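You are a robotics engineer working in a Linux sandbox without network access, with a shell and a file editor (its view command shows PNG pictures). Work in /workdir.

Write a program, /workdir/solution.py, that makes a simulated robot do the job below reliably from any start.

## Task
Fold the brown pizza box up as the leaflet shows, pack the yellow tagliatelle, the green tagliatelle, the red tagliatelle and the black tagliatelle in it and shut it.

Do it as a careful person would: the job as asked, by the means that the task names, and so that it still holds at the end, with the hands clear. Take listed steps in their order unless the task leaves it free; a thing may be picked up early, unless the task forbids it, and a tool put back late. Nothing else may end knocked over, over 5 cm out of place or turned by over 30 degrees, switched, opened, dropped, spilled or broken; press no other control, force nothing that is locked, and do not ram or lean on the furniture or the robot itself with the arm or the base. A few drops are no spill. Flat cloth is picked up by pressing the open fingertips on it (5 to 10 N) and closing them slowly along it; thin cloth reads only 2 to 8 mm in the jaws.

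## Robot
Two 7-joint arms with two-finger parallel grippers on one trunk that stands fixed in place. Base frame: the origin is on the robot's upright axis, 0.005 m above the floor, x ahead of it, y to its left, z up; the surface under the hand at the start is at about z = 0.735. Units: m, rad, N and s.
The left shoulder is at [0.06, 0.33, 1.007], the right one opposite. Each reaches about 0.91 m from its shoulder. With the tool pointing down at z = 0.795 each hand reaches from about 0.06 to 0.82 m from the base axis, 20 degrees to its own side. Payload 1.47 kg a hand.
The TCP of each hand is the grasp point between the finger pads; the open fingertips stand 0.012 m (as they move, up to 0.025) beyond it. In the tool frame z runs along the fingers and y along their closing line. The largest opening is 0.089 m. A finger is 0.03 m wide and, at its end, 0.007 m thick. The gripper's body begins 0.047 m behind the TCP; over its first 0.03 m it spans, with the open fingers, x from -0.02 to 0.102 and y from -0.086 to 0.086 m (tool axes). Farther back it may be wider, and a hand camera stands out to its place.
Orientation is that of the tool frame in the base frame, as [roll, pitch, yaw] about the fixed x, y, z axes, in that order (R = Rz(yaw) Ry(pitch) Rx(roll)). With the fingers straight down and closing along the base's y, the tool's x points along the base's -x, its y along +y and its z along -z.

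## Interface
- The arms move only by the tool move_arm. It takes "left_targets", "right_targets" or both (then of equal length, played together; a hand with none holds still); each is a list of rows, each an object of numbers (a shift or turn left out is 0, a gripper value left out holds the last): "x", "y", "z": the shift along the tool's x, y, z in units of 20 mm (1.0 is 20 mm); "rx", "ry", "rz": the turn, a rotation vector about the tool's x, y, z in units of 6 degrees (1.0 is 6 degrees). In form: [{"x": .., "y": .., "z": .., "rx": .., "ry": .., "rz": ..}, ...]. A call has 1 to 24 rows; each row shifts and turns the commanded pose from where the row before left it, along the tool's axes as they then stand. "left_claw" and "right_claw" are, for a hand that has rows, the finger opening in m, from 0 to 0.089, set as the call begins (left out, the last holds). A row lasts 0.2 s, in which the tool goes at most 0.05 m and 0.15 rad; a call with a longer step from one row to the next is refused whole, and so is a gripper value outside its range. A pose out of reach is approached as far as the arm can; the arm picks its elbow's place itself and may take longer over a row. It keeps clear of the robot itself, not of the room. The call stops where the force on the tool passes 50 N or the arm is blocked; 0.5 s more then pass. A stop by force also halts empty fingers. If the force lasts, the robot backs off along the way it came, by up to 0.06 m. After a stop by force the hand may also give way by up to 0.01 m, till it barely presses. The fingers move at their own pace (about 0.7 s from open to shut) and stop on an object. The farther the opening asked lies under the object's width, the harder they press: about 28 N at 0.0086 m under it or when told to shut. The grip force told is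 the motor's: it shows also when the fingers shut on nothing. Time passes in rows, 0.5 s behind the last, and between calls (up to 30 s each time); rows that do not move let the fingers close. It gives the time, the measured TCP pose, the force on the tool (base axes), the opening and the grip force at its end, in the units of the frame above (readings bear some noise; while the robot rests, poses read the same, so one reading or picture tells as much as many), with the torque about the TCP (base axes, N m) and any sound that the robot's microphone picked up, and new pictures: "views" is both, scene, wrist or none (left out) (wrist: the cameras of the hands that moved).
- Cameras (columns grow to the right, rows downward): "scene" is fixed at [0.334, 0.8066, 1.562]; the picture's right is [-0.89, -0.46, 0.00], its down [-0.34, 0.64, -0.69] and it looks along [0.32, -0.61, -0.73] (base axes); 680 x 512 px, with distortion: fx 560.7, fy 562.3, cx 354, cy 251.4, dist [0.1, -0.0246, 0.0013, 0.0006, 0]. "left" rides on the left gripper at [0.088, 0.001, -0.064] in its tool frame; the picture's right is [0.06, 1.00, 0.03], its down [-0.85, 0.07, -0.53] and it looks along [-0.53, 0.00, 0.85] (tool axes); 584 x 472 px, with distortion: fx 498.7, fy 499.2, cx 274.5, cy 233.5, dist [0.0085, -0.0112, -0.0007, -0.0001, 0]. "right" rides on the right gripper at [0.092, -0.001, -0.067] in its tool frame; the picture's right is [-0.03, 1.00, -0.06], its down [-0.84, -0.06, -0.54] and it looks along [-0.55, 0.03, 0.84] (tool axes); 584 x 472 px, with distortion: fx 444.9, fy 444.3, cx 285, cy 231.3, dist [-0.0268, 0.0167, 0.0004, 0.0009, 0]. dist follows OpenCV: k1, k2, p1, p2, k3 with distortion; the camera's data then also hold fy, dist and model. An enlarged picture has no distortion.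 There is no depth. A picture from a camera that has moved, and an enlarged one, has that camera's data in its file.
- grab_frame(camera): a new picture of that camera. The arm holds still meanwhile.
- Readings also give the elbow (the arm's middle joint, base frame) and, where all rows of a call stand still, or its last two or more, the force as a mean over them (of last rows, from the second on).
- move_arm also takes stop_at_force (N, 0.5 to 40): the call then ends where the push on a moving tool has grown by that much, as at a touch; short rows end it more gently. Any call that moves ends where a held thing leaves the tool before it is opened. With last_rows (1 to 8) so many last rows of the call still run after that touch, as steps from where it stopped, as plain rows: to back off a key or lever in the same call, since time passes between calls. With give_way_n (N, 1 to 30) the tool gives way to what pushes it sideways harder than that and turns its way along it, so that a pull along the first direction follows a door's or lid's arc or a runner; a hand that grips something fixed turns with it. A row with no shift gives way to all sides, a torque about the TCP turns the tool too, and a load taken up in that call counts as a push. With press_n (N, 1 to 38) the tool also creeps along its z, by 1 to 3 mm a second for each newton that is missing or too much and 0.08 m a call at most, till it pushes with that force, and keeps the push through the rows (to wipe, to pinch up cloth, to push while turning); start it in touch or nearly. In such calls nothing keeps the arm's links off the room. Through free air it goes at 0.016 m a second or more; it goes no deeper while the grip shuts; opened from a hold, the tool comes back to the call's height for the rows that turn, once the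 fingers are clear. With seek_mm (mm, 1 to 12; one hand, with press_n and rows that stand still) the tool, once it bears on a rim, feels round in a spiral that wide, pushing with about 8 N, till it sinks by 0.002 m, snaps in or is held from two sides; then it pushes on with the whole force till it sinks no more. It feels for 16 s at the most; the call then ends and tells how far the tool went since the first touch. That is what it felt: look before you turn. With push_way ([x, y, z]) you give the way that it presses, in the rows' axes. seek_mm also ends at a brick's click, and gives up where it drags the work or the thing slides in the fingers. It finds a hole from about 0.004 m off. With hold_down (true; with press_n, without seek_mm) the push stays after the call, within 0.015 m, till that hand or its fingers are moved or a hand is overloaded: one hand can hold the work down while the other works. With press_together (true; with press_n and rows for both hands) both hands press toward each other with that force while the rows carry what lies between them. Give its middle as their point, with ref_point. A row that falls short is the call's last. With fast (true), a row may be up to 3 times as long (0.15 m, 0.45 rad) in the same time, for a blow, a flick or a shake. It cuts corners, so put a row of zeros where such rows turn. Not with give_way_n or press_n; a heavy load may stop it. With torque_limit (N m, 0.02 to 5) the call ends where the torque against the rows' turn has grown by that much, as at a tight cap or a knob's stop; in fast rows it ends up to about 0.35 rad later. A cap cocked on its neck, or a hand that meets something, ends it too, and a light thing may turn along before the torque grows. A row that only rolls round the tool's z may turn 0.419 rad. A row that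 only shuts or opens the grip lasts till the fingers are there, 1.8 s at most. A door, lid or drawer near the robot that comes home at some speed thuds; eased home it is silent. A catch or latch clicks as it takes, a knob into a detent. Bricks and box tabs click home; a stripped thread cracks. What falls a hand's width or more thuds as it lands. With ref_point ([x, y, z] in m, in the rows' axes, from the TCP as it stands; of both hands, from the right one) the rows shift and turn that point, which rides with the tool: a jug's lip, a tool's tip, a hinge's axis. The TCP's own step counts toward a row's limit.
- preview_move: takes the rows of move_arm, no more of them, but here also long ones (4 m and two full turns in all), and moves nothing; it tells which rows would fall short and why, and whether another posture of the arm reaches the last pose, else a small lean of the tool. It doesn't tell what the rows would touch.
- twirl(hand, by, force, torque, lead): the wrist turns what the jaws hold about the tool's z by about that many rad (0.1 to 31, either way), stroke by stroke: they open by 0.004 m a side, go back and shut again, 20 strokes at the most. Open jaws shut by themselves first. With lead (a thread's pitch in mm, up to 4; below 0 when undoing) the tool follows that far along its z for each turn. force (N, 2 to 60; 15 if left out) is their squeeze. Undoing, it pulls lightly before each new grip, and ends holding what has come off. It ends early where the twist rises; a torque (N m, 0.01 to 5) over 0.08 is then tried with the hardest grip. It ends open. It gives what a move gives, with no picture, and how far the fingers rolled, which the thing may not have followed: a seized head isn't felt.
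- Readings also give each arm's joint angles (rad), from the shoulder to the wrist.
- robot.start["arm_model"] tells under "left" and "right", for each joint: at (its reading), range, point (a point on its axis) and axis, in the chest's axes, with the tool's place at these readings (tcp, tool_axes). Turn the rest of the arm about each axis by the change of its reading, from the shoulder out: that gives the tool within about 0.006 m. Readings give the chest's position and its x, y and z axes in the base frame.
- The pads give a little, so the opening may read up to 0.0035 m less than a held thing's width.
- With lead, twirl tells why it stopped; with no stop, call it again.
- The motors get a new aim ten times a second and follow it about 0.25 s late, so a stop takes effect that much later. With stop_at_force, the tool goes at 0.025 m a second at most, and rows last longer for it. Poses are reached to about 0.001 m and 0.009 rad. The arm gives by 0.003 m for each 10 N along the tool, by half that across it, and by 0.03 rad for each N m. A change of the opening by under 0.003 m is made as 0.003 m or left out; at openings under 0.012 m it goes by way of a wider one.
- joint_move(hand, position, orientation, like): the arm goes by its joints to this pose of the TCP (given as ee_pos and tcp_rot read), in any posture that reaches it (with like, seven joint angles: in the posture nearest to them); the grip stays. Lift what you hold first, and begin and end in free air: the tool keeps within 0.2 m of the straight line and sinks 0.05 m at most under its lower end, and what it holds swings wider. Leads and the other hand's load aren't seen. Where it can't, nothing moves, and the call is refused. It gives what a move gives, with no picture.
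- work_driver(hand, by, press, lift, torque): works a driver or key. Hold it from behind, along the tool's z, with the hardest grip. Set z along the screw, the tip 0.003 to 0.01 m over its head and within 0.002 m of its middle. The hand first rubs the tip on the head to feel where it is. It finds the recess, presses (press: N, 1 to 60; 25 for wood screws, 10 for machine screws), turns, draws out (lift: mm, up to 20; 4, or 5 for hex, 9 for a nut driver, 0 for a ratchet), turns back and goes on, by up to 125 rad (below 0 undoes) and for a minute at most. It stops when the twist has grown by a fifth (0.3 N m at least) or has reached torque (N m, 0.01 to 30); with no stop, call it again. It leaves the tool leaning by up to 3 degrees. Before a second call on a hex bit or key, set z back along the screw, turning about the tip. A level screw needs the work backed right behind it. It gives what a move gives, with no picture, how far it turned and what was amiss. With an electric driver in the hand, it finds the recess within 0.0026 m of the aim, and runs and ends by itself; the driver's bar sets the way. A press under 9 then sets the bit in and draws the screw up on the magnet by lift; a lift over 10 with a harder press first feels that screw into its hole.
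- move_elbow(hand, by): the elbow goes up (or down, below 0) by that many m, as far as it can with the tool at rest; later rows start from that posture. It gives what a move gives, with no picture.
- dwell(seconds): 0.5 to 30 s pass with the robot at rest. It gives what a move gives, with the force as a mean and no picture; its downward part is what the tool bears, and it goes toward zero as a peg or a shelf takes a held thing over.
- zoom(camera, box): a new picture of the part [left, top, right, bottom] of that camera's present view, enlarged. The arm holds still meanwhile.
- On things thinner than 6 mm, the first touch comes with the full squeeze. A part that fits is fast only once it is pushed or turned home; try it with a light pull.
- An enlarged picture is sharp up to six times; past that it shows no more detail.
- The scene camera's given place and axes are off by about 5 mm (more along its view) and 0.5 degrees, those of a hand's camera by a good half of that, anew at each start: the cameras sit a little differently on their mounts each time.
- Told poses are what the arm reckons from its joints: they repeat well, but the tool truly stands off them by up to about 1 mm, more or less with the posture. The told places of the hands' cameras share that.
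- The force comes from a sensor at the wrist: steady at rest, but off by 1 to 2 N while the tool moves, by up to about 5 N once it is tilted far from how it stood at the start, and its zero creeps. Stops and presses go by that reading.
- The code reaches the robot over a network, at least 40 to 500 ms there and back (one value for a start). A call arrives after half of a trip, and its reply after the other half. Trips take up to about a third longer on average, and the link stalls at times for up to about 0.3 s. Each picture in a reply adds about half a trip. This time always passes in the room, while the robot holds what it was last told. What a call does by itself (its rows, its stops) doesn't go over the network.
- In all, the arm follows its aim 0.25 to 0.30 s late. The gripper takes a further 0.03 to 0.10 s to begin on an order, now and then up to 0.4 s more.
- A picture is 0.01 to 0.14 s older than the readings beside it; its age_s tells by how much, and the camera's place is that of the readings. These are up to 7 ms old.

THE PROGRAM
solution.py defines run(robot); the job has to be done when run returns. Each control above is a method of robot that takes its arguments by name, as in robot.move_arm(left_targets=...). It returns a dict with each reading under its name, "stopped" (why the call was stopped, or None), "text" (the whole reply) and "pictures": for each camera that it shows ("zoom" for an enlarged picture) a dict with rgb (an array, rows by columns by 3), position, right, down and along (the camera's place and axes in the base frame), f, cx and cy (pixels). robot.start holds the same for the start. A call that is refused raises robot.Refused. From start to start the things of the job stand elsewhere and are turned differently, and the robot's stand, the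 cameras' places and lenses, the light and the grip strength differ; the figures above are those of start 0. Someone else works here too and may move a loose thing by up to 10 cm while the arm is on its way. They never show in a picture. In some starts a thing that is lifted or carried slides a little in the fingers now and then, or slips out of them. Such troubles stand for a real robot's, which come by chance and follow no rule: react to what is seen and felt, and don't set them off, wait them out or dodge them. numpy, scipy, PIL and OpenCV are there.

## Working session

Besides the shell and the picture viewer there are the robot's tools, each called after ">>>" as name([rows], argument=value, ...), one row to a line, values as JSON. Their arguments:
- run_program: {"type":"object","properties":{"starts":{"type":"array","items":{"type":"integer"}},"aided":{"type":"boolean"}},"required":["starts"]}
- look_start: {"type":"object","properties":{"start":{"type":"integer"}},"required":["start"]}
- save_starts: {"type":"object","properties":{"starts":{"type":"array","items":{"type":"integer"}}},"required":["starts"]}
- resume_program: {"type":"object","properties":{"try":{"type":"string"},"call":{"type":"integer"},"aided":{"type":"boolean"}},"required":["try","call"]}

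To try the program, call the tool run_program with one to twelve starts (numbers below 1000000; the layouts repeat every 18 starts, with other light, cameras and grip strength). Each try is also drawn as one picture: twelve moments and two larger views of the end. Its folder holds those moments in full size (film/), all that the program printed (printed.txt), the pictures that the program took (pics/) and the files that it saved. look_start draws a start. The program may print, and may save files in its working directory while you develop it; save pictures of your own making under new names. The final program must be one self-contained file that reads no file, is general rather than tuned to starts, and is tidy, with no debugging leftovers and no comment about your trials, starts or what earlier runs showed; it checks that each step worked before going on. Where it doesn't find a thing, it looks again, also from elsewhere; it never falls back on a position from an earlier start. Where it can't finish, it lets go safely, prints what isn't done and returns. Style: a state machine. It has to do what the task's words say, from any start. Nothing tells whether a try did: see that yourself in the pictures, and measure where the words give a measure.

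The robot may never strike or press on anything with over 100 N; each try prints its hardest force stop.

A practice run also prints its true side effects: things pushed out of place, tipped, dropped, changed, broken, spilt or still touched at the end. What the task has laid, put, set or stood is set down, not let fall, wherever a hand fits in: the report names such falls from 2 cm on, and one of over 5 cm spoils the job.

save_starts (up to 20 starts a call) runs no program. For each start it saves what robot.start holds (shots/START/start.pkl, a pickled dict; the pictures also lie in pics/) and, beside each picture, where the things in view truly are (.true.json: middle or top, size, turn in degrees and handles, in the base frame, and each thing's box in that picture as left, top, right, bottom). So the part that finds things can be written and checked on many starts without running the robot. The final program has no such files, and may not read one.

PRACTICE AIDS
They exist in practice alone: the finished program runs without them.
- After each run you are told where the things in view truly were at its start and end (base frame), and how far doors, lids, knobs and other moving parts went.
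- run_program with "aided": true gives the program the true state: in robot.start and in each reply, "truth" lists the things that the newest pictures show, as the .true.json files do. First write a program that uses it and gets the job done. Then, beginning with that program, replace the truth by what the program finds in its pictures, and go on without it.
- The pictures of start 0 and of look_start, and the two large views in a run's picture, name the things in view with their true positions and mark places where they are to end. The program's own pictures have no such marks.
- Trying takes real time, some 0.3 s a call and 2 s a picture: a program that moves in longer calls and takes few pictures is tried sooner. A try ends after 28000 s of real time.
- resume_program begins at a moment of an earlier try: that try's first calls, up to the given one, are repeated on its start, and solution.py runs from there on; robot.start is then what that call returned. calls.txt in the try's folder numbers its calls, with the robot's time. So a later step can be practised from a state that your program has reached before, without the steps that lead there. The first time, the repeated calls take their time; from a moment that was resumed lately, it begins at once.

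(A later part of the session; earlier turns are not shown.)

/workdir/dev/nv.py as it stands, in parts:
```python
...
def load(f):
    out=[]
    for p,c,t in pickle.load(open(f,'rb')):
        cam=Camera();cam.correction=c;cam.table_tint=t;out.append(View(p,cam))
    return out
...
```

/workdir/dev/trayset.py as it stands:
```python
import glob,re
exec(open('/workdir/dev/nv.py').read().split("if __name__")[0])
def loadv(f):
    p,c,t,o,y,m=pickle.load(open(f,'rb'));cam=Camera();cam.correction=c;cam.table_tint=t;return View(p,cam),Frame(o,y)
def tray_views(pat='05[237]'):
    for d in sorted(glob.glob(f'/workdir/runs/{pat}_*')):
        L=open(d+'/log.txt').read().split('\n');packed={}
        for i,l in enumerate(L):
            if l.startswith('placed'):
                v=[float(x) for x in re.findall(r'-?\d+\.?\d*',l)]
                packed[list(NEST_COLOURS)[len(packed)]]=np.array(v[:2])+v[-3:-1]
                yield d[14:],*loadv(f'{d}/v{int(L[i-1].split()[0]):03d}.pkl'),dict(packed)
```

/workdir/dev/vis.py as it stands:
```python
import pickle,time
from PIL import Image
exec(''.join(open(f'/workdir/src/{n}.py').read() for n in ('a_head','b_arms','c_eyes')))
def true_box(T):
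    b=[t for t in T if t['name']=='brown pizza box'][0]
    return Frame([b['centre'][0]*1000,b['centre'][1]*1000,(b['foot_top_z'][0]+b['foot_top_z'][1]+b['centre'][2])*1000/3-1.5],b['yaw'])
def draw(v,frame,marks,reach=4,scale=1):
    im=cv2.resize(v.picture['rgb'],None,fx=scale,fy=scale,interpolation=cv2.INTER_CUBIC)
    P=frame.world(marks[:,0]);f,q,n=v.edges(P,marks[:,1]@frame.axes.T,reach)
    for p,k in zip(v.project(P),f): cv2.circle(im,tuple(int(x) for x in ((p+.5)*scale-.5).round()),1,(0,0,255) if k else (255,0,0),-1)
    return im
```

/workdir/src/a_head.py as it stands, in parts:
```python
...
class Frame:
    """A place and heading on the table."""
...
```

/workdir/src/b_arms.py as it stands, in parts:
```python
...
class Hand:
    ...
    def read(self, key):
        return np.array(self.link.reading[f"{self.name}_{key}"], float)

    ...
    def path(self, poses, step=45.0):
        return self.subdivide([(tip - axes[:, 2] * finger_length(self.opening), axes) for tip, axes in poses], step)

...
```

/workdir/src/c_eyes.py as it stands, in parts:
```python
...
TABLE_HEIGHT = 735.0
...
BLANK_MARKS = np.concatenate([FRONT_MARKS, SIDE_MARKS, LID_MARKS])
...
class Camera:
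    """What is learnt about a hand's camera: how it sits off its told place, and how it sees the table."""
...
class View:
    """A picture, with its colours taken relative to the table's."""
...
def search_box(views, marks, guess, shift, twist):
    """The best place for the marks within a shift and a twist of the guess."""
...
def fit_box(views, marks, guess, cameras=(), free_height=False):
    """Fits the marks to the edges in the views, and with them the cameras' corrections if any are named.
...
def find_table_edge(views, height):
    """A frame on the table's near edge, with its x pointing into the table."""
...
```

```bash
cd /workdir && cat src/f_pack.py src/g_run.py; cat runs/061_start25/log.txt | head -40; cat dev/nv.py; cat dev/mk.py
```

```text
    def find_nest(self, colour, centred=False):
        """Looks down on where a nest was last seen, and failing that all over the table."""
        if colour not in self.last_seen:
            sightings = [nest for view in self.survey_views for nest in find_nests(view, colour, self.level(0))]
            self.last_seen[colour] = max(sightings, key=lambda nest: nest[2], default=[self.box.world((0, -200, 0))])[0]
        last = self.last_seen[colour]
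        for place in [last] + [self.edge.world((x, y, 0)) for x, y in ((130, -80), (300, -40), (150, -320), (130, 120))]:
            view = self.look_down(self.right, place, 370)
            nests = [nest for nest in find_nests(view, colour, self.level(0)) if self.edge.local(nest[0])[0] > 0]
            keep('nest', [view])  #D
            if nests:
                middle, width, _ = min(nests, key=lambda nest: np.linalg.norm(nest[0] - last))
                self.last_seen[colour] = middle
                if np.linalg.norm(middle - place) > 70 and not centred:
                    return self.find_nest(colour, centred=True)
                return middle, width, view
        raise Failed(f"the {colour} tagliatelle was not found")

    def inspect_tray(self):
        """Takes the right hand out of the way and finds the tray anew."""
        hand = self.right
        self.hover(hand, (-20, -210, 150), downward(hand.wrist_turn(hand.tip, hand.axes) - self.box.yaw), 150, WIDE_OPEN)
        return self.locate(self.look_into_tray, RIM_MARKS)

    def in_tray(self, point):
        return abs(self.box.local(point)[:2]).max() < SIDE_HINGE

    def meets_box(self, points):
        x, y, z = np.moveaxis(self.box.local(points), -1, 0)
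        walls = (abs(np.maximum(abs(x), abs(y) - 2) - 82) < 6) & (z < 60)
        return walls | ((abs(x) < 85) & (abs(y - 195) < 105) & (z < y - 20))

    def plan_grasp(self, middle, opening, view):
        """The pose round a nest that leans least and keeps clearest of its neighbours, the box and taller things."""
        hand = self.right
        neighbours = [nest[0] for colour in NEST_COLOURS for nest in find_nests(view, colour, self.level(0))
                      if np.linalg.norm(nest[0] - middle) > 20]
        options = []
        for swing in range(-120, 121, 10):
            yaw = bearing(*hand.homeward(middle)[:2]) + swing
            toward = vec(cos(yaw), sin(yaw), 0)
            lean = hand.least_lean([middle, middle + 70 * Z], yaw, toward)
            axes = downward(yaw, lean, toward)
            tip = vec(*middle[:2], self.level(8 + CARD * self.in_tray(middle) + tip_droop(axes)))
            cost = lean + abs(swing) / 40 + (1000 if lean > 46 else 0)
            for margin, weight in ((1, 12), (6, 3), (14, 1)):
                points = tip + hull(opening, margin) @ axes.T
                known = self.meets_box(points) + sum(np.linalg.norm(points - nest, axis=1) < 29 for nest in neighbours)
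                unknown = np.where(points[:, 2] < self.level(35), seen_blocked([view], self.edge, points),
                                   seen_blocked([view, *self.survey_views], self.edge, points))
                cost += weight * (2 * known.sum() + (0 if self.in_tray(middle) else unknown.sum()))
            options.append((cost, tip, axes))
        log('grasp', fm(middle), ' '.join(f'{o[0]:.0f}' for o in options))  #D
        return min(options, key=lambda option: option[0])[1:]

    def draw_clear(self, place):
        """Draws a nest in the tray by its top to a free corner, where the fingers get round it."""
        left, right = self.left, self.right
        goal = max(self.corner_places(),
                   key=lambda corner: min(58, self.room(corner)) - 0.01 * np.linalg.norm(corner - place))

        def leaning(y):
            return downward(180, np.interp(y, [-30, 30], [5, 35]), -Y)

        self.hover(left, (-SIDE_HINGE, 66, 62), downward(270), 190)
        left.bear_down(11)
        self.hover(right, (*place, 70), leaning(place[1]), 110)
        if right.feel(-50 * Z):
            right.press(-Z, 4, 4)
            height = self.box.local(right.aim_tip)[2]
            right.press(-Z, 4, 2, [self.pose((x, y, height), leaning(y)) for x, y in np.linspace(place, goal, 20)])
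        note(self, f'drawn {fm(place)} {fm(goal)} ' + nest_err(self, self.box.world((*goal, 0))), left, right)  #D
        right.lift_off(70)
        left.lift_off(70)
        self.inspect_tray()

    def pick_nest(self, colour):
        hand = self.right
        if colour in self.packed:
            self.draw_clear(self.packed.pop(colour))
        middle, width, view = self.find_nest(colour)
        tip, axes = self.plan_grasp(middle, width + 14, view)
        hand.go(tip + 72 * Z, axes, self.level(230), width + 14)
        offset = find_near(hand.view(), colour, Frame((*middle[:2], self.level(0)), 0.0), 44)
        log('near', offset, nest_err(self, middle), round(width))  #D
        if offset is None or np.linalg.norm(offset) > 10:
            raise Failed("it is no longer where it was seen")
        if hand.feel(-72 * Z, 4.0, 3.0) and hand.tip[2] > tip[2] + 6:
            raise Failed("the fingers did not get round it")
        for opening in np.arange(width - 1, 35, -3.1):
            if hand.grip(opening) > opening + 1.8 and hand.squeeze > 3:
                hand.carrying, self.set_down = True, None
                note(self, f'grip {opening:.1f} {float(hand.read("grasp_force")):.0f}N', hand)  #D
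                return
        raise Failed("it is not in the jaws")

    def room(self, place):
        """How far a place in the tray is from the middles of the nests that lie there, as far as that matters."""
        return min([64] + [np.linalg.norm(place - other) for other in self.packed.values() if other is not place])

    def corner_places(self):
        """The roomiest place near each corner of the tray."""
        shifts = [vec(x, y) for x in range(-6, 7, 2) for y in range(-6, 7, 2)]
        return [corner + max(shifts, key=lambda shift: self.room(corner + shift) - 0.3 * np.linalg.norm(shift))
                for corner in CORNERS]

    def carry(self, colour, poses, step=25.0, **options):
        hand = self.right
        hand.follow(poses, step=step, **options)
        self.last_seen[colour] = vec(*hand.tip[:2], self.level(NEST_HEIGHT / 2))
        if hand.squeeze < 1:
            raise Failed("it slipped from the jaws")

    def place_nest(self, colour):
        """Carries the nest in the jaws just over the wall and sets it down in a free corner."""
        hand = self.right
        if not self.in_tray(hand.tip):
            self.locate(self.look_into_tray, RIM_MARKS)
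        tip = self.box.world((*max(self.corner_places(), key=lambda place: min(58, self.room(place))), 76))
        now, home = hand.wrist_turn(hand.aim_tip, hand.aim_axes), hand.homeward(tip)
        yaw = min((self.box.yaw + yaw for yaw in range(45, 360, 90)),
                  key=lambda yaw: abs(hand.wrist_turn(tip, downward(yaw)) - now) + 40 * cos(yaw - hand.heading(tip)))
        axes = downward(yaw, hand.least_lean([tip, tip - 70 * Z], yaw, home), home)
        droop = 28 * np.linalg.norm(axes[2] - hand.aim_axes[2])
        self.carry(colour, [(vec(*hand.aim_tip[:2], tip[2] + droop), hand.aim_axes), (tip + droop * Z, axes)])
        self.carry(colour, [(tip - 74 * Z, axes)], 3.0, stop_at_force=3.0)
        note(self, f'down {fm(self.box.local(tip)[:2])}', hand)  #D
        hand.carrying, self.set_down = False, colour
        hand.grip(hand.width + 9)
        hand.travel(hand.shifted(70 * Z), step=20)

    def check_nest(self, colour):
        """Sees that the nest lies beside the others, clear of the lid's wings and flap, and leaves room for the rest."""
        view = self.inspect_tray()
        places = {name: find_near(view, name, self.box) for name in (*self.packed, colour)}
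        place = places[colour]
        log('placed', place, '' if place is None else nest_err(self, self.box.world((*place, 0))))  #D
        if place is None:
            raise Failed("it is not there")
        self.packed.update({name: place for name, place in places.items() if place is not None})
        self.last_seen[colour] = self.box.world((*place, NEST_HEIGHT / 2))
        if self.set_down != colour and self.attempt < 4:
            raise Failed("it fell in and has to be set down")
        slack = 3 * max(0, self.attempt - 1)
        free = sum(self.room(corner) > 55 - slack for corner in self.corner_places())
        if (abs(place - (0, 4)) > vec(49, 51) + slack).any() or self.room(place) < 45 - slack:
            raise Failed("it lies against a wall or on another one")
        if free < len(NEST_COLOURS) - len(self.packed):
            raise Failed("it leaves no room for the others")

    def shut_lid(self):
        """The left hand swings the lid over and bears on it; the right one tucks the flap in behind the front wall."""
        left, right = self.left, self.right
        self.locate(self.look_into_tray, RIM_MARKS)
        hinge = BACK_HINGE + WALL_HEIGHT * Z
        tucking = downward(0, 45, -Y)

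        def under(angle):
            up, inward = lid_axes(angle)
            return self.pose(BACK_HINGE + 203 * up - 11 * inward, downward(180, np.interp(angle, [20, 90], [50, 45]), Y))

        def over(angle, radius=36.0, push=0.0):
            axes = downward(180, np.interp(angle, [90, 100, 160], [45, 50, 20]), Y)
            up, inward = lid_axes(angle)
            return self.pose(hinge + radius * up + (push - 1.5 - TIP_THICKNESS * abs(axes[:, 1] @ inward)) * inward, axes)

        def flap(angle, fold, push=0.0):
            along, inward = lid_axes(angle + fold)
            return self.pose(hinge + (LID_LENGTH + 1.5) * lid_axes(angle)[0] + 23 * along + (push - 1.5) * inward
                             - TIP_THICKNESS * tucking[:, 1], tucking)

        self.hover(right, (0, -110, 40), downward(0, 40, -Y), 100)
        right.travel([self.pose((0, -95, 40), downward(0, 40, -Y))])
        self.go_behind_lid()
        left.travel([self.pose((0, 370, 100), downward(180, 50, Y)), under(18)], 0.0)
        left.follow([under(a) for a in span(18, 88, 6)])
        note(self, 'upright', left, right)  #D
        left.follow([over(100, 150), over(105, 90), over(110, 40)], step=12)
        note(self, 'down', left, right)  #D
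        left.follow([over(a, push=2) for a in span(110, 145, 5)])
        note(self, '145', left, right)  #D
        right.travel([self.pose((0, -170, 60), tucking), self.pose((0, -170, 140), tucking)])
        left.follow([over(a, push=4) for a in span(145, 158, 4)], rest=1)
        note(self, '158', left)  #D
        left.follow(left.shifted((over(158)[0] - left.tip) * Z), rest=1)
        note(self, '158', left)  #D
        right.travel([flap(158, 54, -25)])
        right.follow([flap(158, fold) for fold in span(50, 80, 7)], step=8)
        note(self, 'flap', left, right)  #D
        for stage in (0, 1, 2):
            ways = [[np.interp(k, [0, 1, 2, 3], values) for values in ([158, 158, 164, 168], [80, 108, 106, 103], [0, 3, 3, 3])]
                    for k in span(stage, stage + 1, 0.2)]
            self.link.play({left: left.path([over(angle, push=2 + 2 * push) for angle, _, push in ways]),
                            right: right.path([flap(*way) for way in ways])})
            note(self, 'flap', left, right)  #D
        pressing = downward(0, 20, -Y)
        right.travel([self.pose((0, -105, 70), tucking), self.pose((0, -100, 125), pressing), self.pose((0, -55, 120), pressing)])
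        note(self, 'off', left, right)  #D
        right.follow([self.pose((0, -58, 62), pressing)], step=5)
        note(self, 'down', left, right)  #D
        left.loaded = True
        left.travel(left.shifted(70 * Z))
        right.follow([self.pose((0, -58, 56), pressing)], step=2)
        note(self, 'flush', right)  #D
        right.loaded = True
        right.travel(right.shifted(60 * Z), step=10)
        note(self, 'end')  #D

    def check_shut(self):
        """Sees, with the hands clear, that the lid hides the nests and stands out nowhere beyond the walls."""
        self.hover(self.right, (0, -220, 160), downward(0, 20, -Y), 130)
        view = self.look_into_tray()
        keep('shut', [view])  #D
        lines = np.moveaxis(np.mgrid[-66:67:132, -150:200, 56:57], 0, -1)
        length = (view.at(view.red > 0.17, self.box.world(lines)) > 0.5).sum() / 2
        _, behind, above = self.box.local(view.place)
        log('shut length', length, round(178 + (behind - 88) * 56 / above), [find_near(view, colour, self.box) for colour in NEST_COLOURS])  #D
        if length > 184 + (behind - 88) * 56 / above or find_near(view, "green", self.box) is not None:
            raise Failed("it stands open")


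# ---------------------------------------------------------------- the state machine

DONE, GIVE_UP = "done", "give up"
State = namedtuple("State", "step on_success on_failure")
TRIES = 5


def state_table(job):
    """The states by name, in the leaflet's order. A state that fails leads to itself, or to the one that it names."""
    rows = [
        ("find the flat box", job.survey, None),
        ("draw the flat box into reach", job.slide, None),
        ("fold up the far side", partial(job.raise_side, 1), None),
        ("fold up the near side", partial(job.raise_side, -1), None),
        ("fold in the back ears", job.back_ears, None),
        ("fold in the front ears", job.front_ears, None),
        ("lift the front wall", job.pry_front, None),
        ("fold up the front wall", job.raise_front, "lift the front wall"),
        ("roll the inner wall over", job.roll_front, "fold up the front wall"),
        ("lock the tabs", job.lock_tabs, "roll the inner wall over"),
        ("draw the tray into reach", job.draw_tray, None),
        ("fold up the back wall", job.raise_back, None),
        ("press the tabs home", job.seat_tabs, None),
        ("crease the near wing", partial(job.crease_wing, -1), None),
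        ("crease the far wing", partial(job.crease_wing, 1), None),
        ("fold in the far wing", partial(job.set_wing, 1), None),
        ("fold in the near wing", partial(job.set_wing, -1), None),
        ("fold in the flap", job.crease_flap, None),
    ]
    for colour in NEST_COLOURS:
        pick, check = f"pick up the {colour} tagliatelle", f"see the {colour} tagliatelle lie well in the box"
        rows += [(pick, partial(job.pick_nest, colour), check),
                 (f"set the {colour} tagliatelle in the box", partial(job.place_nest, colour), check),
                 (check, partial(job.check_nest, colour), pick)]
    rows += [("shut the lid", job.shut_lid, None), ("see that the lid stays shut", job.check_shut, "shut the lid")]
    followers = [name for name, _, _ in rows[1:]] + [DONE]
    return {name: State(step, follower, again or name) for (name, step, again), follower in zip(rows, followers)}


def run(robot):
    robot = Spy(robot)  #D
    job = Job(robot)
    states = state_table(job)
    names, failures = list(states), Counter()
    name = names[0]
    name = names[begin(job)]  #D
    while name not in (DONE, GIVE_UP):
        state, job.attempt = states[name], failures[name]
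        if entering(job, names.index(name), name): break  #D
        try:
            state.step()
            name = state.on_success
        except (Failed, robot.Refused) as reason:
            print(f"Could not {name}: {reason}.")
            log('FAILED', reason)  #D
            if str(reason) == 'test': break  #D
            job.withdraw()
            failures[state.on_failure] += 1
            undone = names[min(names.index(name), names.index(state.on_failure)):]
            name = state.on_failure if failures[state.on_failure] < TRIES else GIVE_UP
            if sum(failures.values()) > MAXFAIL: break  #D
    if name == GIVE_UP:
        job.withdraw(for_good=True)
        print("Not done:", "; ".join(undone))
    ending(job, name)  #D
== 0 0 find the flat box
FAILED the flat box was not found
== 0 12 find the flat box
FAILED the flat box was not found
== 0 24 find the flat box
FAILED the flat box was not found
== 0 36 find the flat box
FAILED the flat box was not found
== 0 48 find the flat box
FAILED the flat box was not found
END give up real77 box(502 117 736)21 
import sys
exec(open('/workdir/dev/vis.py').read())
def load(f):
    out=[]
    for p,c,t in pickle.load(open(f,'rb')):
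        cam=Camera();cam.correction=c;cam.table_tint=t;out.append(View(p,cam))
    return out
if __name__=='__main__':
    ims=[]
    for f in sys.argv[1:]:
        v=load('/workdir/runs/'+f)[0];im=v.picture['rgb'].copy();m=np.zeros_like(im)+128
        for c,rgb in zip(NEST_COLOURS,((255,255,0),(0,255,0),(255,0,0),(0,0,0))): m[NEST_COLOURS[c](v)]=rgb
        ims.append(np.vstack([im,m]))
    Image.fromarray(np.hstack(ims)).resize((400*len(ims),646)).save('/workdir/tmp/nv.png')
"""mk.py [until] [run:step[:as_step[:nth]] ...]"""
import sys,glob,base64,py_compile,os
os.chdir('/workdir');a=sys.argv[1:];res=[]
for x in a[1:]:
    r,st,*m=x.split(':')
    f=sorted(glob.glob(f'runs/{r}/state_{st}_*.pkl'),key=lambda x:int(x[:-4].split('_')[-1]))[int(m[1]) if len(m)>1 else 0];call=int(f[:-4].split('_')[-1])
    res.append((int(m[0] if m else st),call,base64.b64encode(open(f,'rb').read()).decode()));print('resume',r,'call',call)
t=''.join(open(f).read() for f in ['src/a_head.py','src/c_eyes.py','src/b_arms.py','dev/hooks.py',*sorted(glob.glob('src/[d-z]_*.py'))])
open('solution.py','w').write(t+f"\nUNTIL={a[0] if a else 99}\nMAXFAIL={os.environ.get('MF',2)}\nRESUME={res!r}\n");py_compile.compile('solution.py',doraise=True);os.system('date')
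```

```bash
cd /workdir && cat dev/vis.py | head -40; cat dev/hooks.py; cat runs/061_start25/pics/002_left.json; python3 - <<'E'
from PIL import Image
import numpy as np
d='/workdir/runs/061_start25/pics/'
fs=['002_left','004_right','007_left','009_right','012_left','014_right']
ims=[np.array(Image.open(d+f+'.png').convert('RGB')) for f in fs]
Image.fromarray(np.vstack([np.hstack(ims[0::2]),np.hstack(ims[1::2])])).save('/workdir/tmp/s25.png')
E
```

```text
import pickle,time
from PIL import Image
exec(''.join(open(f'/workdir/src/{n}.py').read() for n in ('a_head','b_arms','c_eyes')))
def true_box(T):
    b=[t for t in T if t['name']=='brown pizza box'][0]
    return Frame([b['centre'][0]*1000,b['centre'][1]*1000,(b['foot_top_z'][0]+b['foot_top_z'][1]+b['centre'][2])*1000/3-1.5],b['yaw'])
def draw(v,frame,marks,reach=4,scale=1):
    im=cv2.resize(v.picture['rgb'],None,fx=scale,fy=scale,interpolation=cv2.INTER_CUBIC)
    P=frame.world(marks[:,0]);f,q,n=v.edges(P,marks[:,1]@frame.axes.T,reach)
    for p,k in zip(v.project(P),f): cv2.circle(im,tuple(int(x) for x in ((p+.5)*scale-.5).round()),1,(0,0,255) if k else (255,0,0),-1)
    return im

# ================= dev hooks
import pickle
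from PIL import Image
LOG=open('log.txt','w')
SH={'left side':'Ls','right side':'Rs','left front ear':'LFe','right front ear':'RFe','left back ear':'LBe','right back ear':'RBe','front wall':'F','wall top':'T','inner wall':'I','back wall':'B','lid':'Lid','left lid wing':'Lw','right lid wing':'Rw','lid flap':'Fl'}
def log(*a):
    LOG.write(' '.join(str(x) for x in a)+'\n');LOG.flush()
def fm(v,n=0): return '('+' '.join(f'{x:.{n}f}' for x in v)+')'
LAST={};JOB=[None]
def tr(r,diff=False):
    o=''
    for t in r.get('truth',[]):
        if t['name']=='brown pizza box' and not(diff and np.abs(np.array([*t['centre'],t['yaw']/500,t['tilt']/1000])-LAST.get('b',0)).max()<0.0015):
            if diff: LAST['b']=np.array([*t['centre'],t['yaw']/500,t['tilt']/1000])
            o+=(err(JOB[0])+' ' if diff else f"box{fm(np.array(t['centre'])*1000)}{t['yaw']:.0f} ")+(f"tilt{t['tilt']} " if t['tilt'] else '')
    for t in sorted(r.get('truth',[]),key=lambda t:t['name']):
        if 'now' in t and abs(t['now']-(LAST.get(t['name'],0) if diff else 0))>1.4:
            if diff: LAST[t['name']]=t['now']
            o+=f"{SH.get(t['name'][16:],t['name'][16:])}={t['now']:.0f} "
    return o
def extra(r):
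    e=[l for l in r['text'].split('\n') if not l.startswith(('t:','left_','right_','chest','left joints allow','right joints allow','stops so far'))]
    return ' '.join(x.replace('the force on the tool changed by as much as was asked','F|').split('|')[0][:170] for x in e)
CALLS=open('all.txt','w');NC=[0]
class Spy:
    def __init__(s,robot): s._r=robot;s.start=robot.start;s.Refused=robot.Refused;s.last=robot.start
    def __getattr__(s,n):
        def f(**k):
            r=getattr(s._r,n)(**k);NC[0]+=1;s.last=r
            o=f"{NC[0]} {n} t{r.get('t')} "
            for h in('left','right'):
                if h+'_targets' in k and n=='move_arm':
                    o+=f"{h[0]}[{len(k[h+'_targets'])}] {fm(np.array(r[h+'_ee_pos'])*1000)} F{fm(r[h+'_force'],1)} w{r[h+'_gripper_width']*1000:.0f} q{fm(r[h+'_joint angles'],1)} "
                elif h+'_force' in r and np.linalg.norm(r[h+'_force'])>2: o+=f"{h[0]}F{fm(r[h+'_force'],1)} "
            CALLS.write(o+tr(r)+extra(r)+'\n');CALLS.flush()
            e=extra(r)
            if n=='move_arm' and e and not e.endswith('F') : log('   !',NC[0],e)
            return r
        return f
def note(job,tag,*hands):
    o=f"{NC[0]} t{job.link.reading['t']:.0f} {tag} "
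    for h in hands: o+=f"{h.name[0]}{fm(job.box.local(h.tip),1)} F{fm(job.box.axes.T@(h.read('force') if h.loaded else h.force),1)} "+(f"w{h.width:.1f}/{h.squeeze:.0f} " if h.width>0.5 else '')
    for h in (job.left,job.right):
        if h not in hands and np.linalg.norm(h.force-LAST.get(h.name,0))>4:
            LAST[h.name]=h.force;o+=f"{h.name[0]}F{fm(job.box.axes.T@h.force)} "
    log(o+tr(job.link.robot.last,True))
def _proj(pic,P):
    P=P-np.array(pic['position'])*1000;return np.array([P@pic['right'],P@pic['down']])/(P@pic['along'])*pic['f']+[pic['cx'],pic['cy']]
def shot(job,name,at=(0,0,30),half=190):
    rb=job.link.robot
    if not hasattr(job,'_sc'): job._sc=rb.start.get('pictures',{}).get('scene') or rb.grab_frame(camera='scene')['pictures']['scene']
    P=job.box.world(at);u=_proj(job._sc,P);w=half/np.linalg.norm(P-np.array(job._sc['position'])*1000)*job._sc['f']
    r=rb.zoom(camera='scene',box=[int(max(0,u[0]-w)),int(max(0,u[1]-w*.75)),int(min(679,u[0]+w)),int(min(511,u[1]+w*.75))])
    Image.fromarray(r['pictures']['zoom']['rgb']).save(f's{NC[0]:03d}_{name}.png')
def true_box(r,z=None):
    T={t['name']:t for t in r['truth']};b=T['brown pizza box']
    return Frame([b['centre'][0]*1000,b['centre'][1]*1000,b['foot_top_z'][0]*1000 if z is None else z],b['yaw'])
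import time
def err(job,box=None):
    box=box or job.box
    for r in (job.link.robot.last,job.link.reading):
        if any(t['name']=='brown pizza box' for t in r.get('truth',[])):
            t=true_box(r);return f"err{fm(box.local(t.origin)[:2],1)}{t.yaw-box.yaw:.1f}"
    return ''
def seen(job,tag,view,box,marks,support):
    log(NC[0],tag,err(job,box),'moved',fm(job.box.local(box.origin)[:2]),f'{box.yaw-job.box.yaw:.1f} sup{support:.0f} c{view.contrast(box.world(marks[:, 0]), marks[:, 1] @ box.axes.T, 5):.2f}')
    pickle.dump((view.picture,view.camera.correction,view.camera.table_tint,box.origin,box.yaw,marks),open(f'v{NC[0]:03d}.pkl','wb'))
def keep(name,views):
    pickle.dump([(v.picture,v.camera.correction,v.camera.table_tint) for v in views],open(f'{name}{NC[0]:03d}.pkl','wb'))
def freeze(job):
    cams={id(job.left.camera):'left',id(job.right.camera):'right'}
    def enc(v):
        if isinstance(v,Frame): return ('F',v.origin,v.yaw)
        if isinstance(v,View): return ('V',{**v.picture,'rgb':cv2.imencode('.jpg',v.picture['rgb'],[1,93])[1].tobytes()},cams[id(v.camera)])
        if isinstance(v,Hand): return ('H',v.name)
        if isinstance(v,list): return ('L',[enc(x) for x in v])
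        return ('P',v)
    d={k:enc(v) for k,v in vars(job).items() if k not in('link','left','right')}
    h={x.name:({k:v for k,v in vars(x).items() if k not in('link','camera')},vars(x.camera)) for x in(job.left,job.right)}
    return pickle.dumps((d,h,job.link.clicks))
def thaw(job,data):
    d,h,job.link.clicks=pickle.loads(data)
    for x in(job.left,job.right): vars(x).update(h[x.name][0]);vars(x.camera).update(h[x.name][1])
    def dec(v):
        if v[0]=='F': return Frame(*v[1:])
        if v[0]=='V': return View({**v[1],'rgb':cv2.imdecode(np.frombuffer(v[1]['rgb'],np.uint8),1)},getattr(job,v[2]).camera)
        if v[0]=='H': return getattr(job,v[1])
        if v[0]=='L': return [dec(x) for x in v[1]]
        return v[1]
    vars(job).update({k:dec(v) for k,v in d.items()})
def nest_err(job,p):
    T=[np.array(t['centre'])*1000-p for t in job.link.robot.last.get('truth',[]) if 'tagliatelle' in t['name']]
    return 'true'+fm(job.box.axes.T@min(T,key=np.linalg.norm),1) if T else ''
T0=time.time()
def begin(s):
    import base64
    JOB[0]=s
    if not RESUME: return 0
    r=min(RESUME,key=lambda r:sum(np.linalg.norm(pickle.loads(base64.b64decode(r[2]))[1][h.name][0]['aim']-h.tcp) for h in(s.left,s.right)))
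    NC[0]=r[1];thaw(s,base64.b64decode(r[2]));return r[0]
def entering(s,i,name):
    log('==',i,NC[0],name[-22:]);open(f'state_{i}_{NC[0]}.pkl','wb').write(freeze(s));return i==UNTIL
def ending(s,name):
    log('END',name,f'real{time.time()-T0:.0f}',tr(s.link.reading));shot(s,'end',(0,60,40),260)
{"position": [0.3677, 0.2303, 1.1841], "right": [-0.1508, 0.9849, 0.0845], "down": [0.9075, 0.104, 0.4069], "along": [0.3919, 0.138, -0.9096], "f": 447.6, "cx": 297.8, "cy": 234.9, "fy": 445.9, "dist": [-0.0164, 0.0028, 0.0006, -0.0009, 0], "model": "radial", "age_s": 0.034}
```

View /workdir/tmp/s25.png

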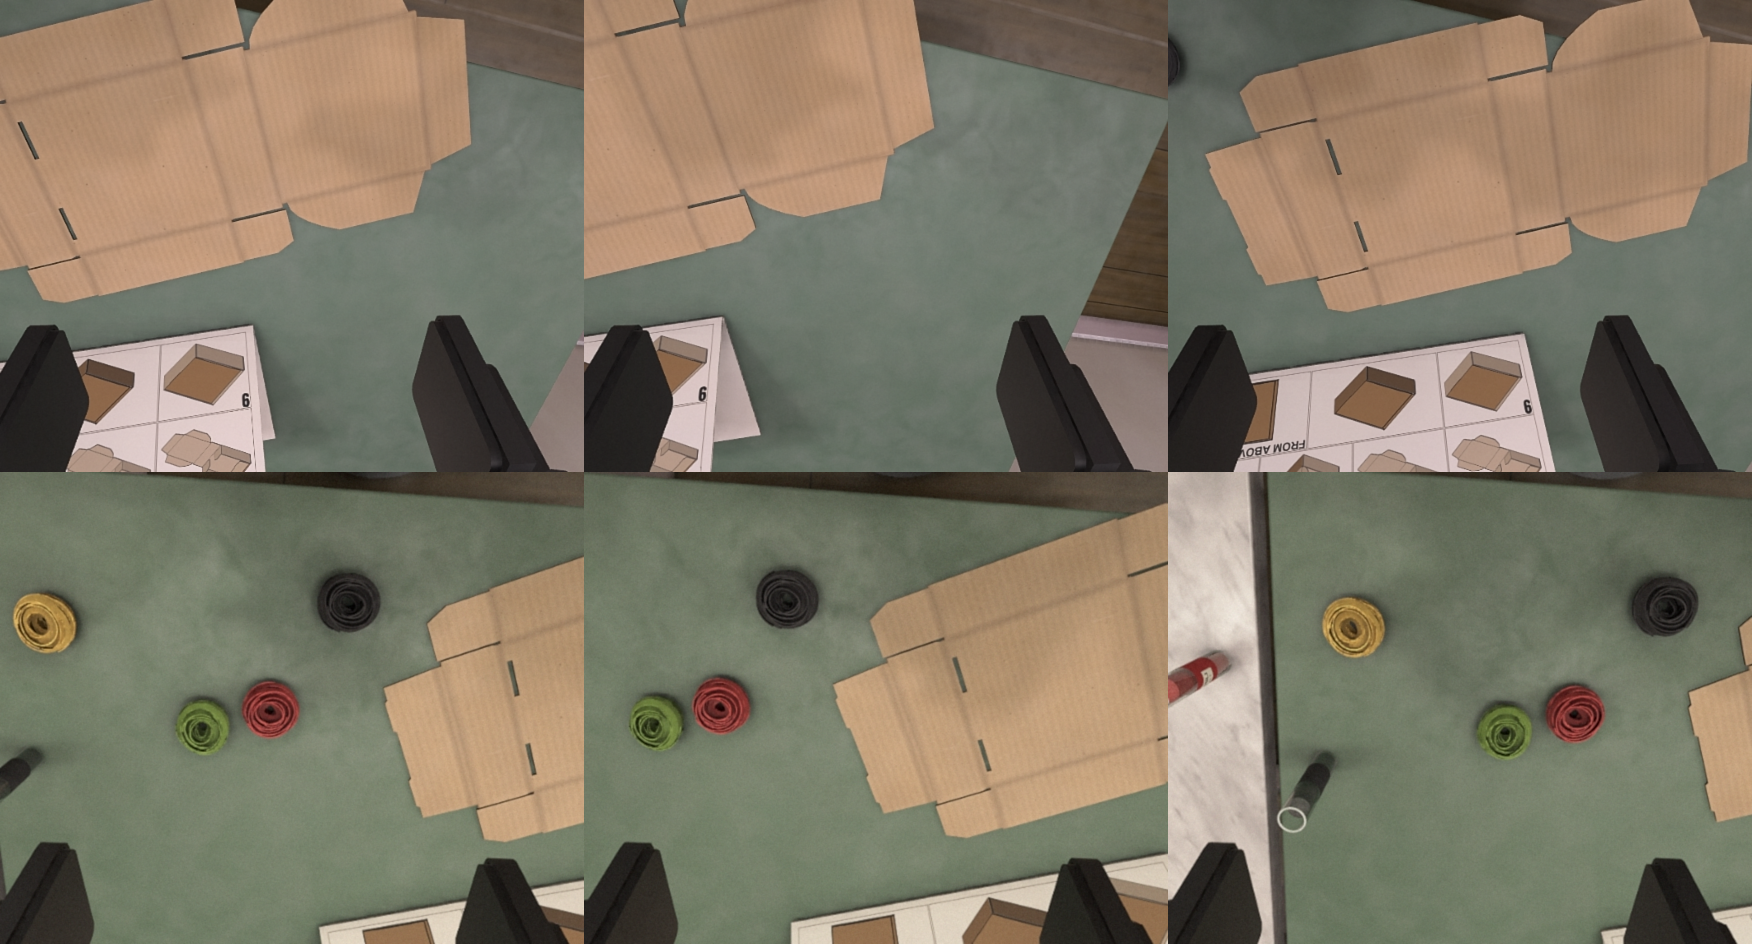

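```bash
cd /workdir && cat > dev/pv.py <<'E'
exec(open('/workdir/dev/vis.py').read())
import json,glob,os
def pic(f):
    p=json.load(open(f[:-4]+'.json'));p['rgb']=np.array(Image.open(f).convert('RGB'));return p
def run_views(d,n=None):
    cams={'left':Camera(),'right':Camera()};out=[]
    for f in sorted(glob.glob(d+'/pics/*.png')):
        b=os.path.basename(f)
        k=b[4:-4]
        if k in cams and not b.startswith('000'):
            v=View(pic(f),cams[k]);v.name=b[:-4];out.append(v)
            if n and len(out)>=n: break
    return out
E
python3 - <<'E'
exec(open('/workdir/dev/pv.py').read())
V=run_views('/workdir/runs/061_start25',6)
for k in (0,2,4):
    vs=V[k:k+2]
    g=search_box(vs,BLANK_MARKS,Frame((560,150,TABLE_HEIGHT),0.),260,70)
    b,s=fit_box(vs,BLANK_MARKS,g,free_height=True)
    e=find_table_edge(V[:k+2],b.origin[2])
    print(b.origin,b.yaw,s,e and (e.origin,e.yaw))
for v in V[:2]:
    print(v.camera.table_tint)
    for p in ((20,540),(50,560),(10,450),(150,540)):
        print(p,v.red[p].round(2),v.blue[p].round(2),v.light[p].round(2))
E
```

```text
[504.10379082 116.99125421 732.47279971] 20.90768092640751 62.43790673035386 None
[503.34134976 116.22420223 733.64893091] 20.83540552273522 59.45311113577918 None
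[504.0573846  117.18247899 733.18890401] 21.00013820418552 74.0652236850833 None
[-0.07378387 -0.09190369]
(20, 540) 0.24 -0.06 -0.36
(50, 560) 0.23 -0.06 -0.37
(10, 450) 0.24 -0.06 -0.36
(150, 540) 0.01 0.01 -0.0
[-0.07322335 -0.17429733]
(20, 540) 0.21 -0.01 -0.48
(50, 560) 0.01 0.0 -0.14
(10, 450) 0.22 -0.07 -0.7
(150, 540) 0.27 -0.08 0.14
```

>>> save_starts(starts=[118,119,120,121,122,123,124,125,126,127,128,129,130,131,132,133,134,135,136,137])

```text
shots/118: start.pkl, pics/000_scene.true.json, pics/000_right.true.json, pics/000_left.true.json
shots/119: start.pkl, pics/000_scene.true.json, pics/000_right.true.json, pics/000_left.true.json
shots/120: start.pkl, pics/000_scene.true.json, pics/000_right.true.json, pics/000_left.true.json
shots/121: start.pkl, pics/000_scene.true.json, pics/000_right.true.json, pics/000_left.true.json
shots/122: start.pkl, pics/000_scene.true.json, pics/000_right.true.json, pics/000_left.true.json
shots/123: start.pkl, pics/000_scene.true.json, pics/000_right.true.json, pics/000_left.true.json
shots/124: start.pkl, pics/000_scene.true.json, pics/000_right.true.json, pics/000_left.true.json
shots/125: start.pkl, pics/000_scene.true.json, pics/000_right.true.json, pics/000_left.true.json
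shots/126: start.pkl, pics/000_scene.true.json, pics/000_right.true.json, pics/000_left.true.json
shots/127: start.pkl, pics/000_scene.true.json, pics/000_right.true.json, pics/000_left.true.json
shots/128: start.pkl, pics/000_scene.true.json, pics/000_right.true.json, pics/000_left.true.json
shots/129: start.pkl, pics/000_scene.true.json, pics/000_right.true.json, pics/000_left.true.json
shots/130: start.pkl, pics/000_scene.true.json, pics/000_right.true.json, pics/000_left.true.json
shots/131: start.pkl, pics/000_scene.true.json, pics/000_right.true.json, pics/000_left.true.json
shots/132: start.pkl, pics/000_scene.true.json, pics/000_right.true.json, pics/000_left.true.json
shots/133: start.pkl, pics/000_scene.true.json, pics/000_right.true.json, pics/000_left.true.json
shots/134: start.pkl, pics/000_scene.true.json, pics/000_right.true.json, pics/000_left.true.json
shots/135: start.pkl, pics/000_scene.true.json, pics/000_right.true.json, pics/000_left.true.json
shots/136: start.pkl, pics/000_scene.true.json, pics/000_right.true.json, pics/000_left.true.json
shots/137: start.pkl, pics/000_scene.true.json, pics/000_right.true.json, pics/000_left.true.json
```

```bash
cd /workdir && ls shots | head -50 | tr '\n' ' '; ls shots/100 shots/100/pics; python3 - <<'E'
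import pickle,json
L=pickle.load(open('/workdir/tmp/layouts.pkl','rb'))
print(type(L)); k=list(L)[0] if isinstance(L,dict) else 0; print(k,L[k])
t=json.load(open('/workdir/shots/100/pics/000_right.true.json'))
print(str(t)[:1500])
E
cat dev/nesttest.py; ls runs/*/survey*.pkl | wc -l
```

```text
0 1 10 100 101 102 103 104 105 106 107 108 109 11 110 111 112 113 114 115 116 117 118 119 12 120 121 122 123 124 125 126 127 128 129 13 130 131 132 133 134 135 136 137 14 15 16 17 2 3 shots/100:
pics
start.pkl

shots/100/pics:
000_left.json
000_left.png
000_left.true.json
000_right.json
000_right.png
000_right.true.json
000_scene.json
000_scene.png
000_scene.true.json
<class 'dict'>
0 {'box': (array([629.        , 198.        , 735.16666667]), -15.0), 'edge': (array([437.25980686,   0.        , 735.16666667]), np.float64(-4.813709718777427)), 'nests': array([[ 782.,  -44.,  748.],
       [ 650., -148.,  748.],
       [ 484., -199.,  748.],
       [ 632., -234.,  748.]]), 'others': {('yellow salt vial', (0.957, -0.109, 0.79)): [0.024, 0.024, 0.11], ('pizza box leaflet', (1.0, 0.203, 0.868)): [0.42, 0.193, 0.265]}}
{'time_s': 0.0, 'things': [{'name': 'brown pizza box', 'centre': [0.612, 0.286, 0.732], 'size': [0.163, 0.173, 0.003], 'yaw': -24.0, 'tilt': 0, 'foot_top_z': [0.73, 0.733], 'box': [554, 248, 586, 293]}, {'name': 'tagliatelle', 'centre': [0.633, -0.011, 0.744], 'size': [0.055, 0.054, 0.027], 'yaw': -7.0, 'tilt': 0, 'foot_top_z': [0.73, 0.758], 'box': [348, 248, 407, 301]}, {'name': 'brown pizza box inside', 'top': [0.613, 0.288, 0.733], 'size': [0.136, 0.136], 'yaw': -24.0}, {'name': 'tagliatelle', 'centre': [0.677, -0.101, 0.744], 'size': [0.055, 0.054, 0.027], 'yaw': -140.0, 'tilt': 0, 'foot_top_z': [0.73, 0.758], 'box': [254, 283, 311, 335]}, {'name': 'tagliatelle', 'centre':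 [0.563, -0.183, 0.744], 'size': [0.055, 0.054, 0.027], 'yaw': 172.0, 'tilt': 0, 'foot_top_z': [0.73, 0.758], 'box': [159, 181, 225, 244]}, {'name': 'tagliatelle', 'centre': [0.533, -0.071, 0.744], 'size': [0.055, 0.054, 0.027], 'yaw': -153.0, 'tilt': 0, 'foot_top_z': [0.73, 0.758], 'box': [288, 146, 356, 210]}, {'name': 'brown pizza box left front ear', 'centre': [0.469, 0.226, 0.732], 'handles': [[0.469, 0.201, 0.732]], 'moves': 'turns', 'axis': [-0.92, 0.4, 0.0], 'pivot': [0.48, 0.253, 0.732], 'now': -0.0, 'shut_open': [90.0, 0.0]}, {'name': 'brown pizza box left side', 'centre': [0.513, 0.329, 0.732], 'moves': 'turns', 'axis': [0.4, 0.92, 0.0], 'pivot': [0.538, 0.319, 0.732], 'now': -0.0, 'shut_open': [90.0, 0.0]}, {'name': 'brown pizza box wall top', 'centre': [0.555, 0.155, 0.732], 'moves': 'turns
exec(open('/workdir/dev/trayset.py').read())
E={c:[] for c in NEST_COLOURS};fp=[]
grid = np.moveaxis(np.mgrid[-76:77:2, -76:77:2, 16:17], 0, -1)[:, :, 0]
mx={c:0 for c in E};mn={c:1 for c in E}
for d,v,box,packed in tray_views():
    for c in E:
        p=find_near(v,c,box)
        s=ndimage.gaussian_filter(v.at(NEST_COLOURS[c](v), box.world(grid)), 7, mode="constant").max()
        if c in packed: E[c].append(p-packed[c]);mn[c]=min(mn[c],s)
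        else: mx[c]=max(mx[c],s)
for c in E: print(c,np.mean(E[c],0).round(1),np.abs(E[c]).max(0).round(1),'present min %.2f absent max %.2f'%(mn[c],mx[c]))
L=pickle.load(open('/workdir/tmp/layouts.pkl','rb'))
n=0;worst=[];W=[]
for d in sorted(glob.glob('/workdir/runs/05[237]_*')):
    lay=L[int(d.split('start')[1])%18];z=lay['box'][0][2]-1.5
    steps=[(int(l.split()[2]),l.split()[-2]) for l in open(d+'/log.txt') if l.startswith('==')]
    for f in sorted(glob.glob(d+'/ne*.pkl'),key=lambda f:f[-7:]):
        call=int(f[-7:-4]);c=[s for k,s in steps if k<call][-1];v=load(f)[0]
        if 'start15' in d and call>249: continue
        ns=find_nests(v,c,z);e=[np.linalg.norm((lay['nests']-m)[:,:2],axis=1).min() for m,w,l in ns];n+=1
        if len(ns)!=1 or e[0]>5: print(f[14:],c,[(m.round(),round(w),round(l,2)) for m,w,l in ns],np.round(e,1))
        else: worst.append(ns[0][2])
        if '/nest' in f: last=ns[np.argmin(e)][0]
        else: W.append(np.linalg.norm(find_near(v,c,Frame((*last[:2],z),0),44)))
print(n,np.sort(worst)[:5],np.sort(W)[-5:])
for d in sorted(glob.glob('/workdir/runs/05[237]_*')):
    lay=L[int(d.split('start')[1])%18];z=lay['box'][0][2]-1.5
    vs=load(glob.glob(d+'/survey*.pkl')[0]);o=d[14:]
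    for c in E:
        ns=sorted([n for v in vs for n in find_nests(v,c,z)],key=lambda n:-n[2]);e=[np.linalg.norm((lay['nests']-m)[:,:2],axis=1).min() for m,w,l in ns]
        o+=f' {c[0]}{sum(x<6 for x in e)}'+''.join(f'[FP#{i} {n[0][:2].round()} {n[2]:.2f}]' for i,(n,x) in enumerate(zip(ns,e)) if x>=6)
    print(o)
45
```

>>> save_starts(starts=[138,139,140,141,142,143,144,145,146,147,148,149,150,151,152,153,154,155,156,157])

```text
shots/138: start.pkl, pics/000_scene.true.json, pics/000_right.true.json, pics/000_left.true.json
shots/139: start.pkl, pics/000_scene.true.json, pics/000_right.true.json, pics/000_left.true.json
shots/140: start.pkl, pics/000_scene.true.json, pics/000_right.true.json, pics/000_left.true.json
shots/141: start.pkl, pics/000_scene.true.json, pics/000_right.true.json, pics/000_left.true.json
shots/142: start.pkl, pics/000_scene.true.json, pics/000_right.true.json, pics/000_left.true.json
shots/143: start.pkl, pics/000_scene.true.json, pics/000_right.true.json, pics/000_left.true.json
shots/144: start.pkl, pics/000_scene.true.json, pics/000_right.true.json, pics/000_left.true.json
shots/145: start.pkl, pics/000_scene.true.json, pics/000_right.true.json, pics/000_left.true.json
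shots/146: start.pkl, pics/000_scene.true.json, pics/000_right.true.json, pics/000_left.true.json
shots/147: start.pkl, pics/000_scene.true.json, pics/000_right.true.json, pics/000_left.true.json
shots/148: start.pkl, pics/000_scene.true.json, pics/000_right.true.json, pics/000_left.true.json
shots/149: start.pkl, pics/000_scene.true.json, pics/000_right.true.json, pics/000_left.true.json
shots/150: start.pkl, pics/000_scene.true.json, pics/000_right.true.json, pics/000_left.true.json
shots/151: start.pkl, pics/000_scene.true.json, pics/000_right.true.json, pics/000_left.true.json
shots/152: start.pkl, pics/000_scene.true.json, pics/000_right.true.json, pics/000_left.true.json
shots/153: start.pkl, pics/000_scene.true.json, pics/000_right.true.json, pics/000_left.true.json
shots/154: start.pkl, pics/000_scene.true.json, pics/000_right.true.json, pics/000_left.true.json
shots/155: start.pkl, pics/000_scene.true.json, pics/000_right.true.json, pics/000_left.true.json
shots/156: start.pkl, pics/000_scene.true.json, pics/000_right.true.json, pics/000_left.true.json
shots/157: start.pkl, pics/000_scene.true.json, pics/000_right.true.json, pics/000_left.true.json
```

>>> save_starts(starts=[158,159,160,161,162,163,164,165,166,167,168,169,170,171,172,173,174,175,176,177])

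```text
shots/158: start.pkl, pics/000_scene.true.json, pics/000_right.true.json, pics/000_left.true.json
shots/159: start.pkl, pics/000_scene.true.json, pics/000_right.true.json, pics/000_left.true.json
shots/160: start.pkl, pics/000_scene.true.json, pics/000_right.true.json, pics/000_left.true.json
shots/161: start.pkl, pics/000_scene.true.json, pics/000_right.true.json, pics/000_left.true.json
shots/162: start.pkl, pics/000_scene.true.json, pics/000_right.true.json, pics/000_left.true.json
shots/163: start.pkl, pics/000_scene.true.json, pics/000_right.true.json, pics/000_left.true.json
shots/164: start.pkl, pics/000_scene.true.json, pics/000_right.true.json, pics/000_left.true.json
shots/165: start.pkl, pics/000_scene.true.json, pics/000_right.true.json, pics/000_left.true.json
shots/166: start.pkl, pics/000_scene.true.json, pics/000_right.true.json, pics/000_left.true.json
shots/167: start.pkl, pics/000_scene.true.json, pics/000_right.true.json, pics/000_left.true.json
shots/168: start.pkl, pics/000_scene.true.json, pics/000_right.true.json, pics/000_left.true.json
shots/169: start.pkl, pics/000_scene.true.json, pics/000_right.true.json, pics/000_left.true.json
shots/170: start.pkl, pics/000_scene.true.json, pics/000_right.true.json, pics/000_left.true.json
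shots/171: start.pkl, pics/000_scene.true.json, pics/000_right.true.json, pics/000_left.true.json
shots/172: start.pkl, pics/000_scene.true.json, pics/000_right.true.json, pics/000_left.true.json
shots/173: start.pkl, pics/000_scene.true.json, pics/000_right.true.json, pics/000_left.true.json
shots/174: start.pkl, pics/000_scene.true.json, pics/000_right.true.json, pics/000_left.true.json
shots/175: start.pkl, pics/000_scene.true.json, pics/000_right.true.json, pics/000_left.true.json
shots/176: start.pkl, pics/000_scene.true.json, pics/000_right.true.json, pics/000_left.true.json
shots/177: start.pkl, pics/000_scene.true.json, pics/000_right.true.json, pics/000_left.true.json
```

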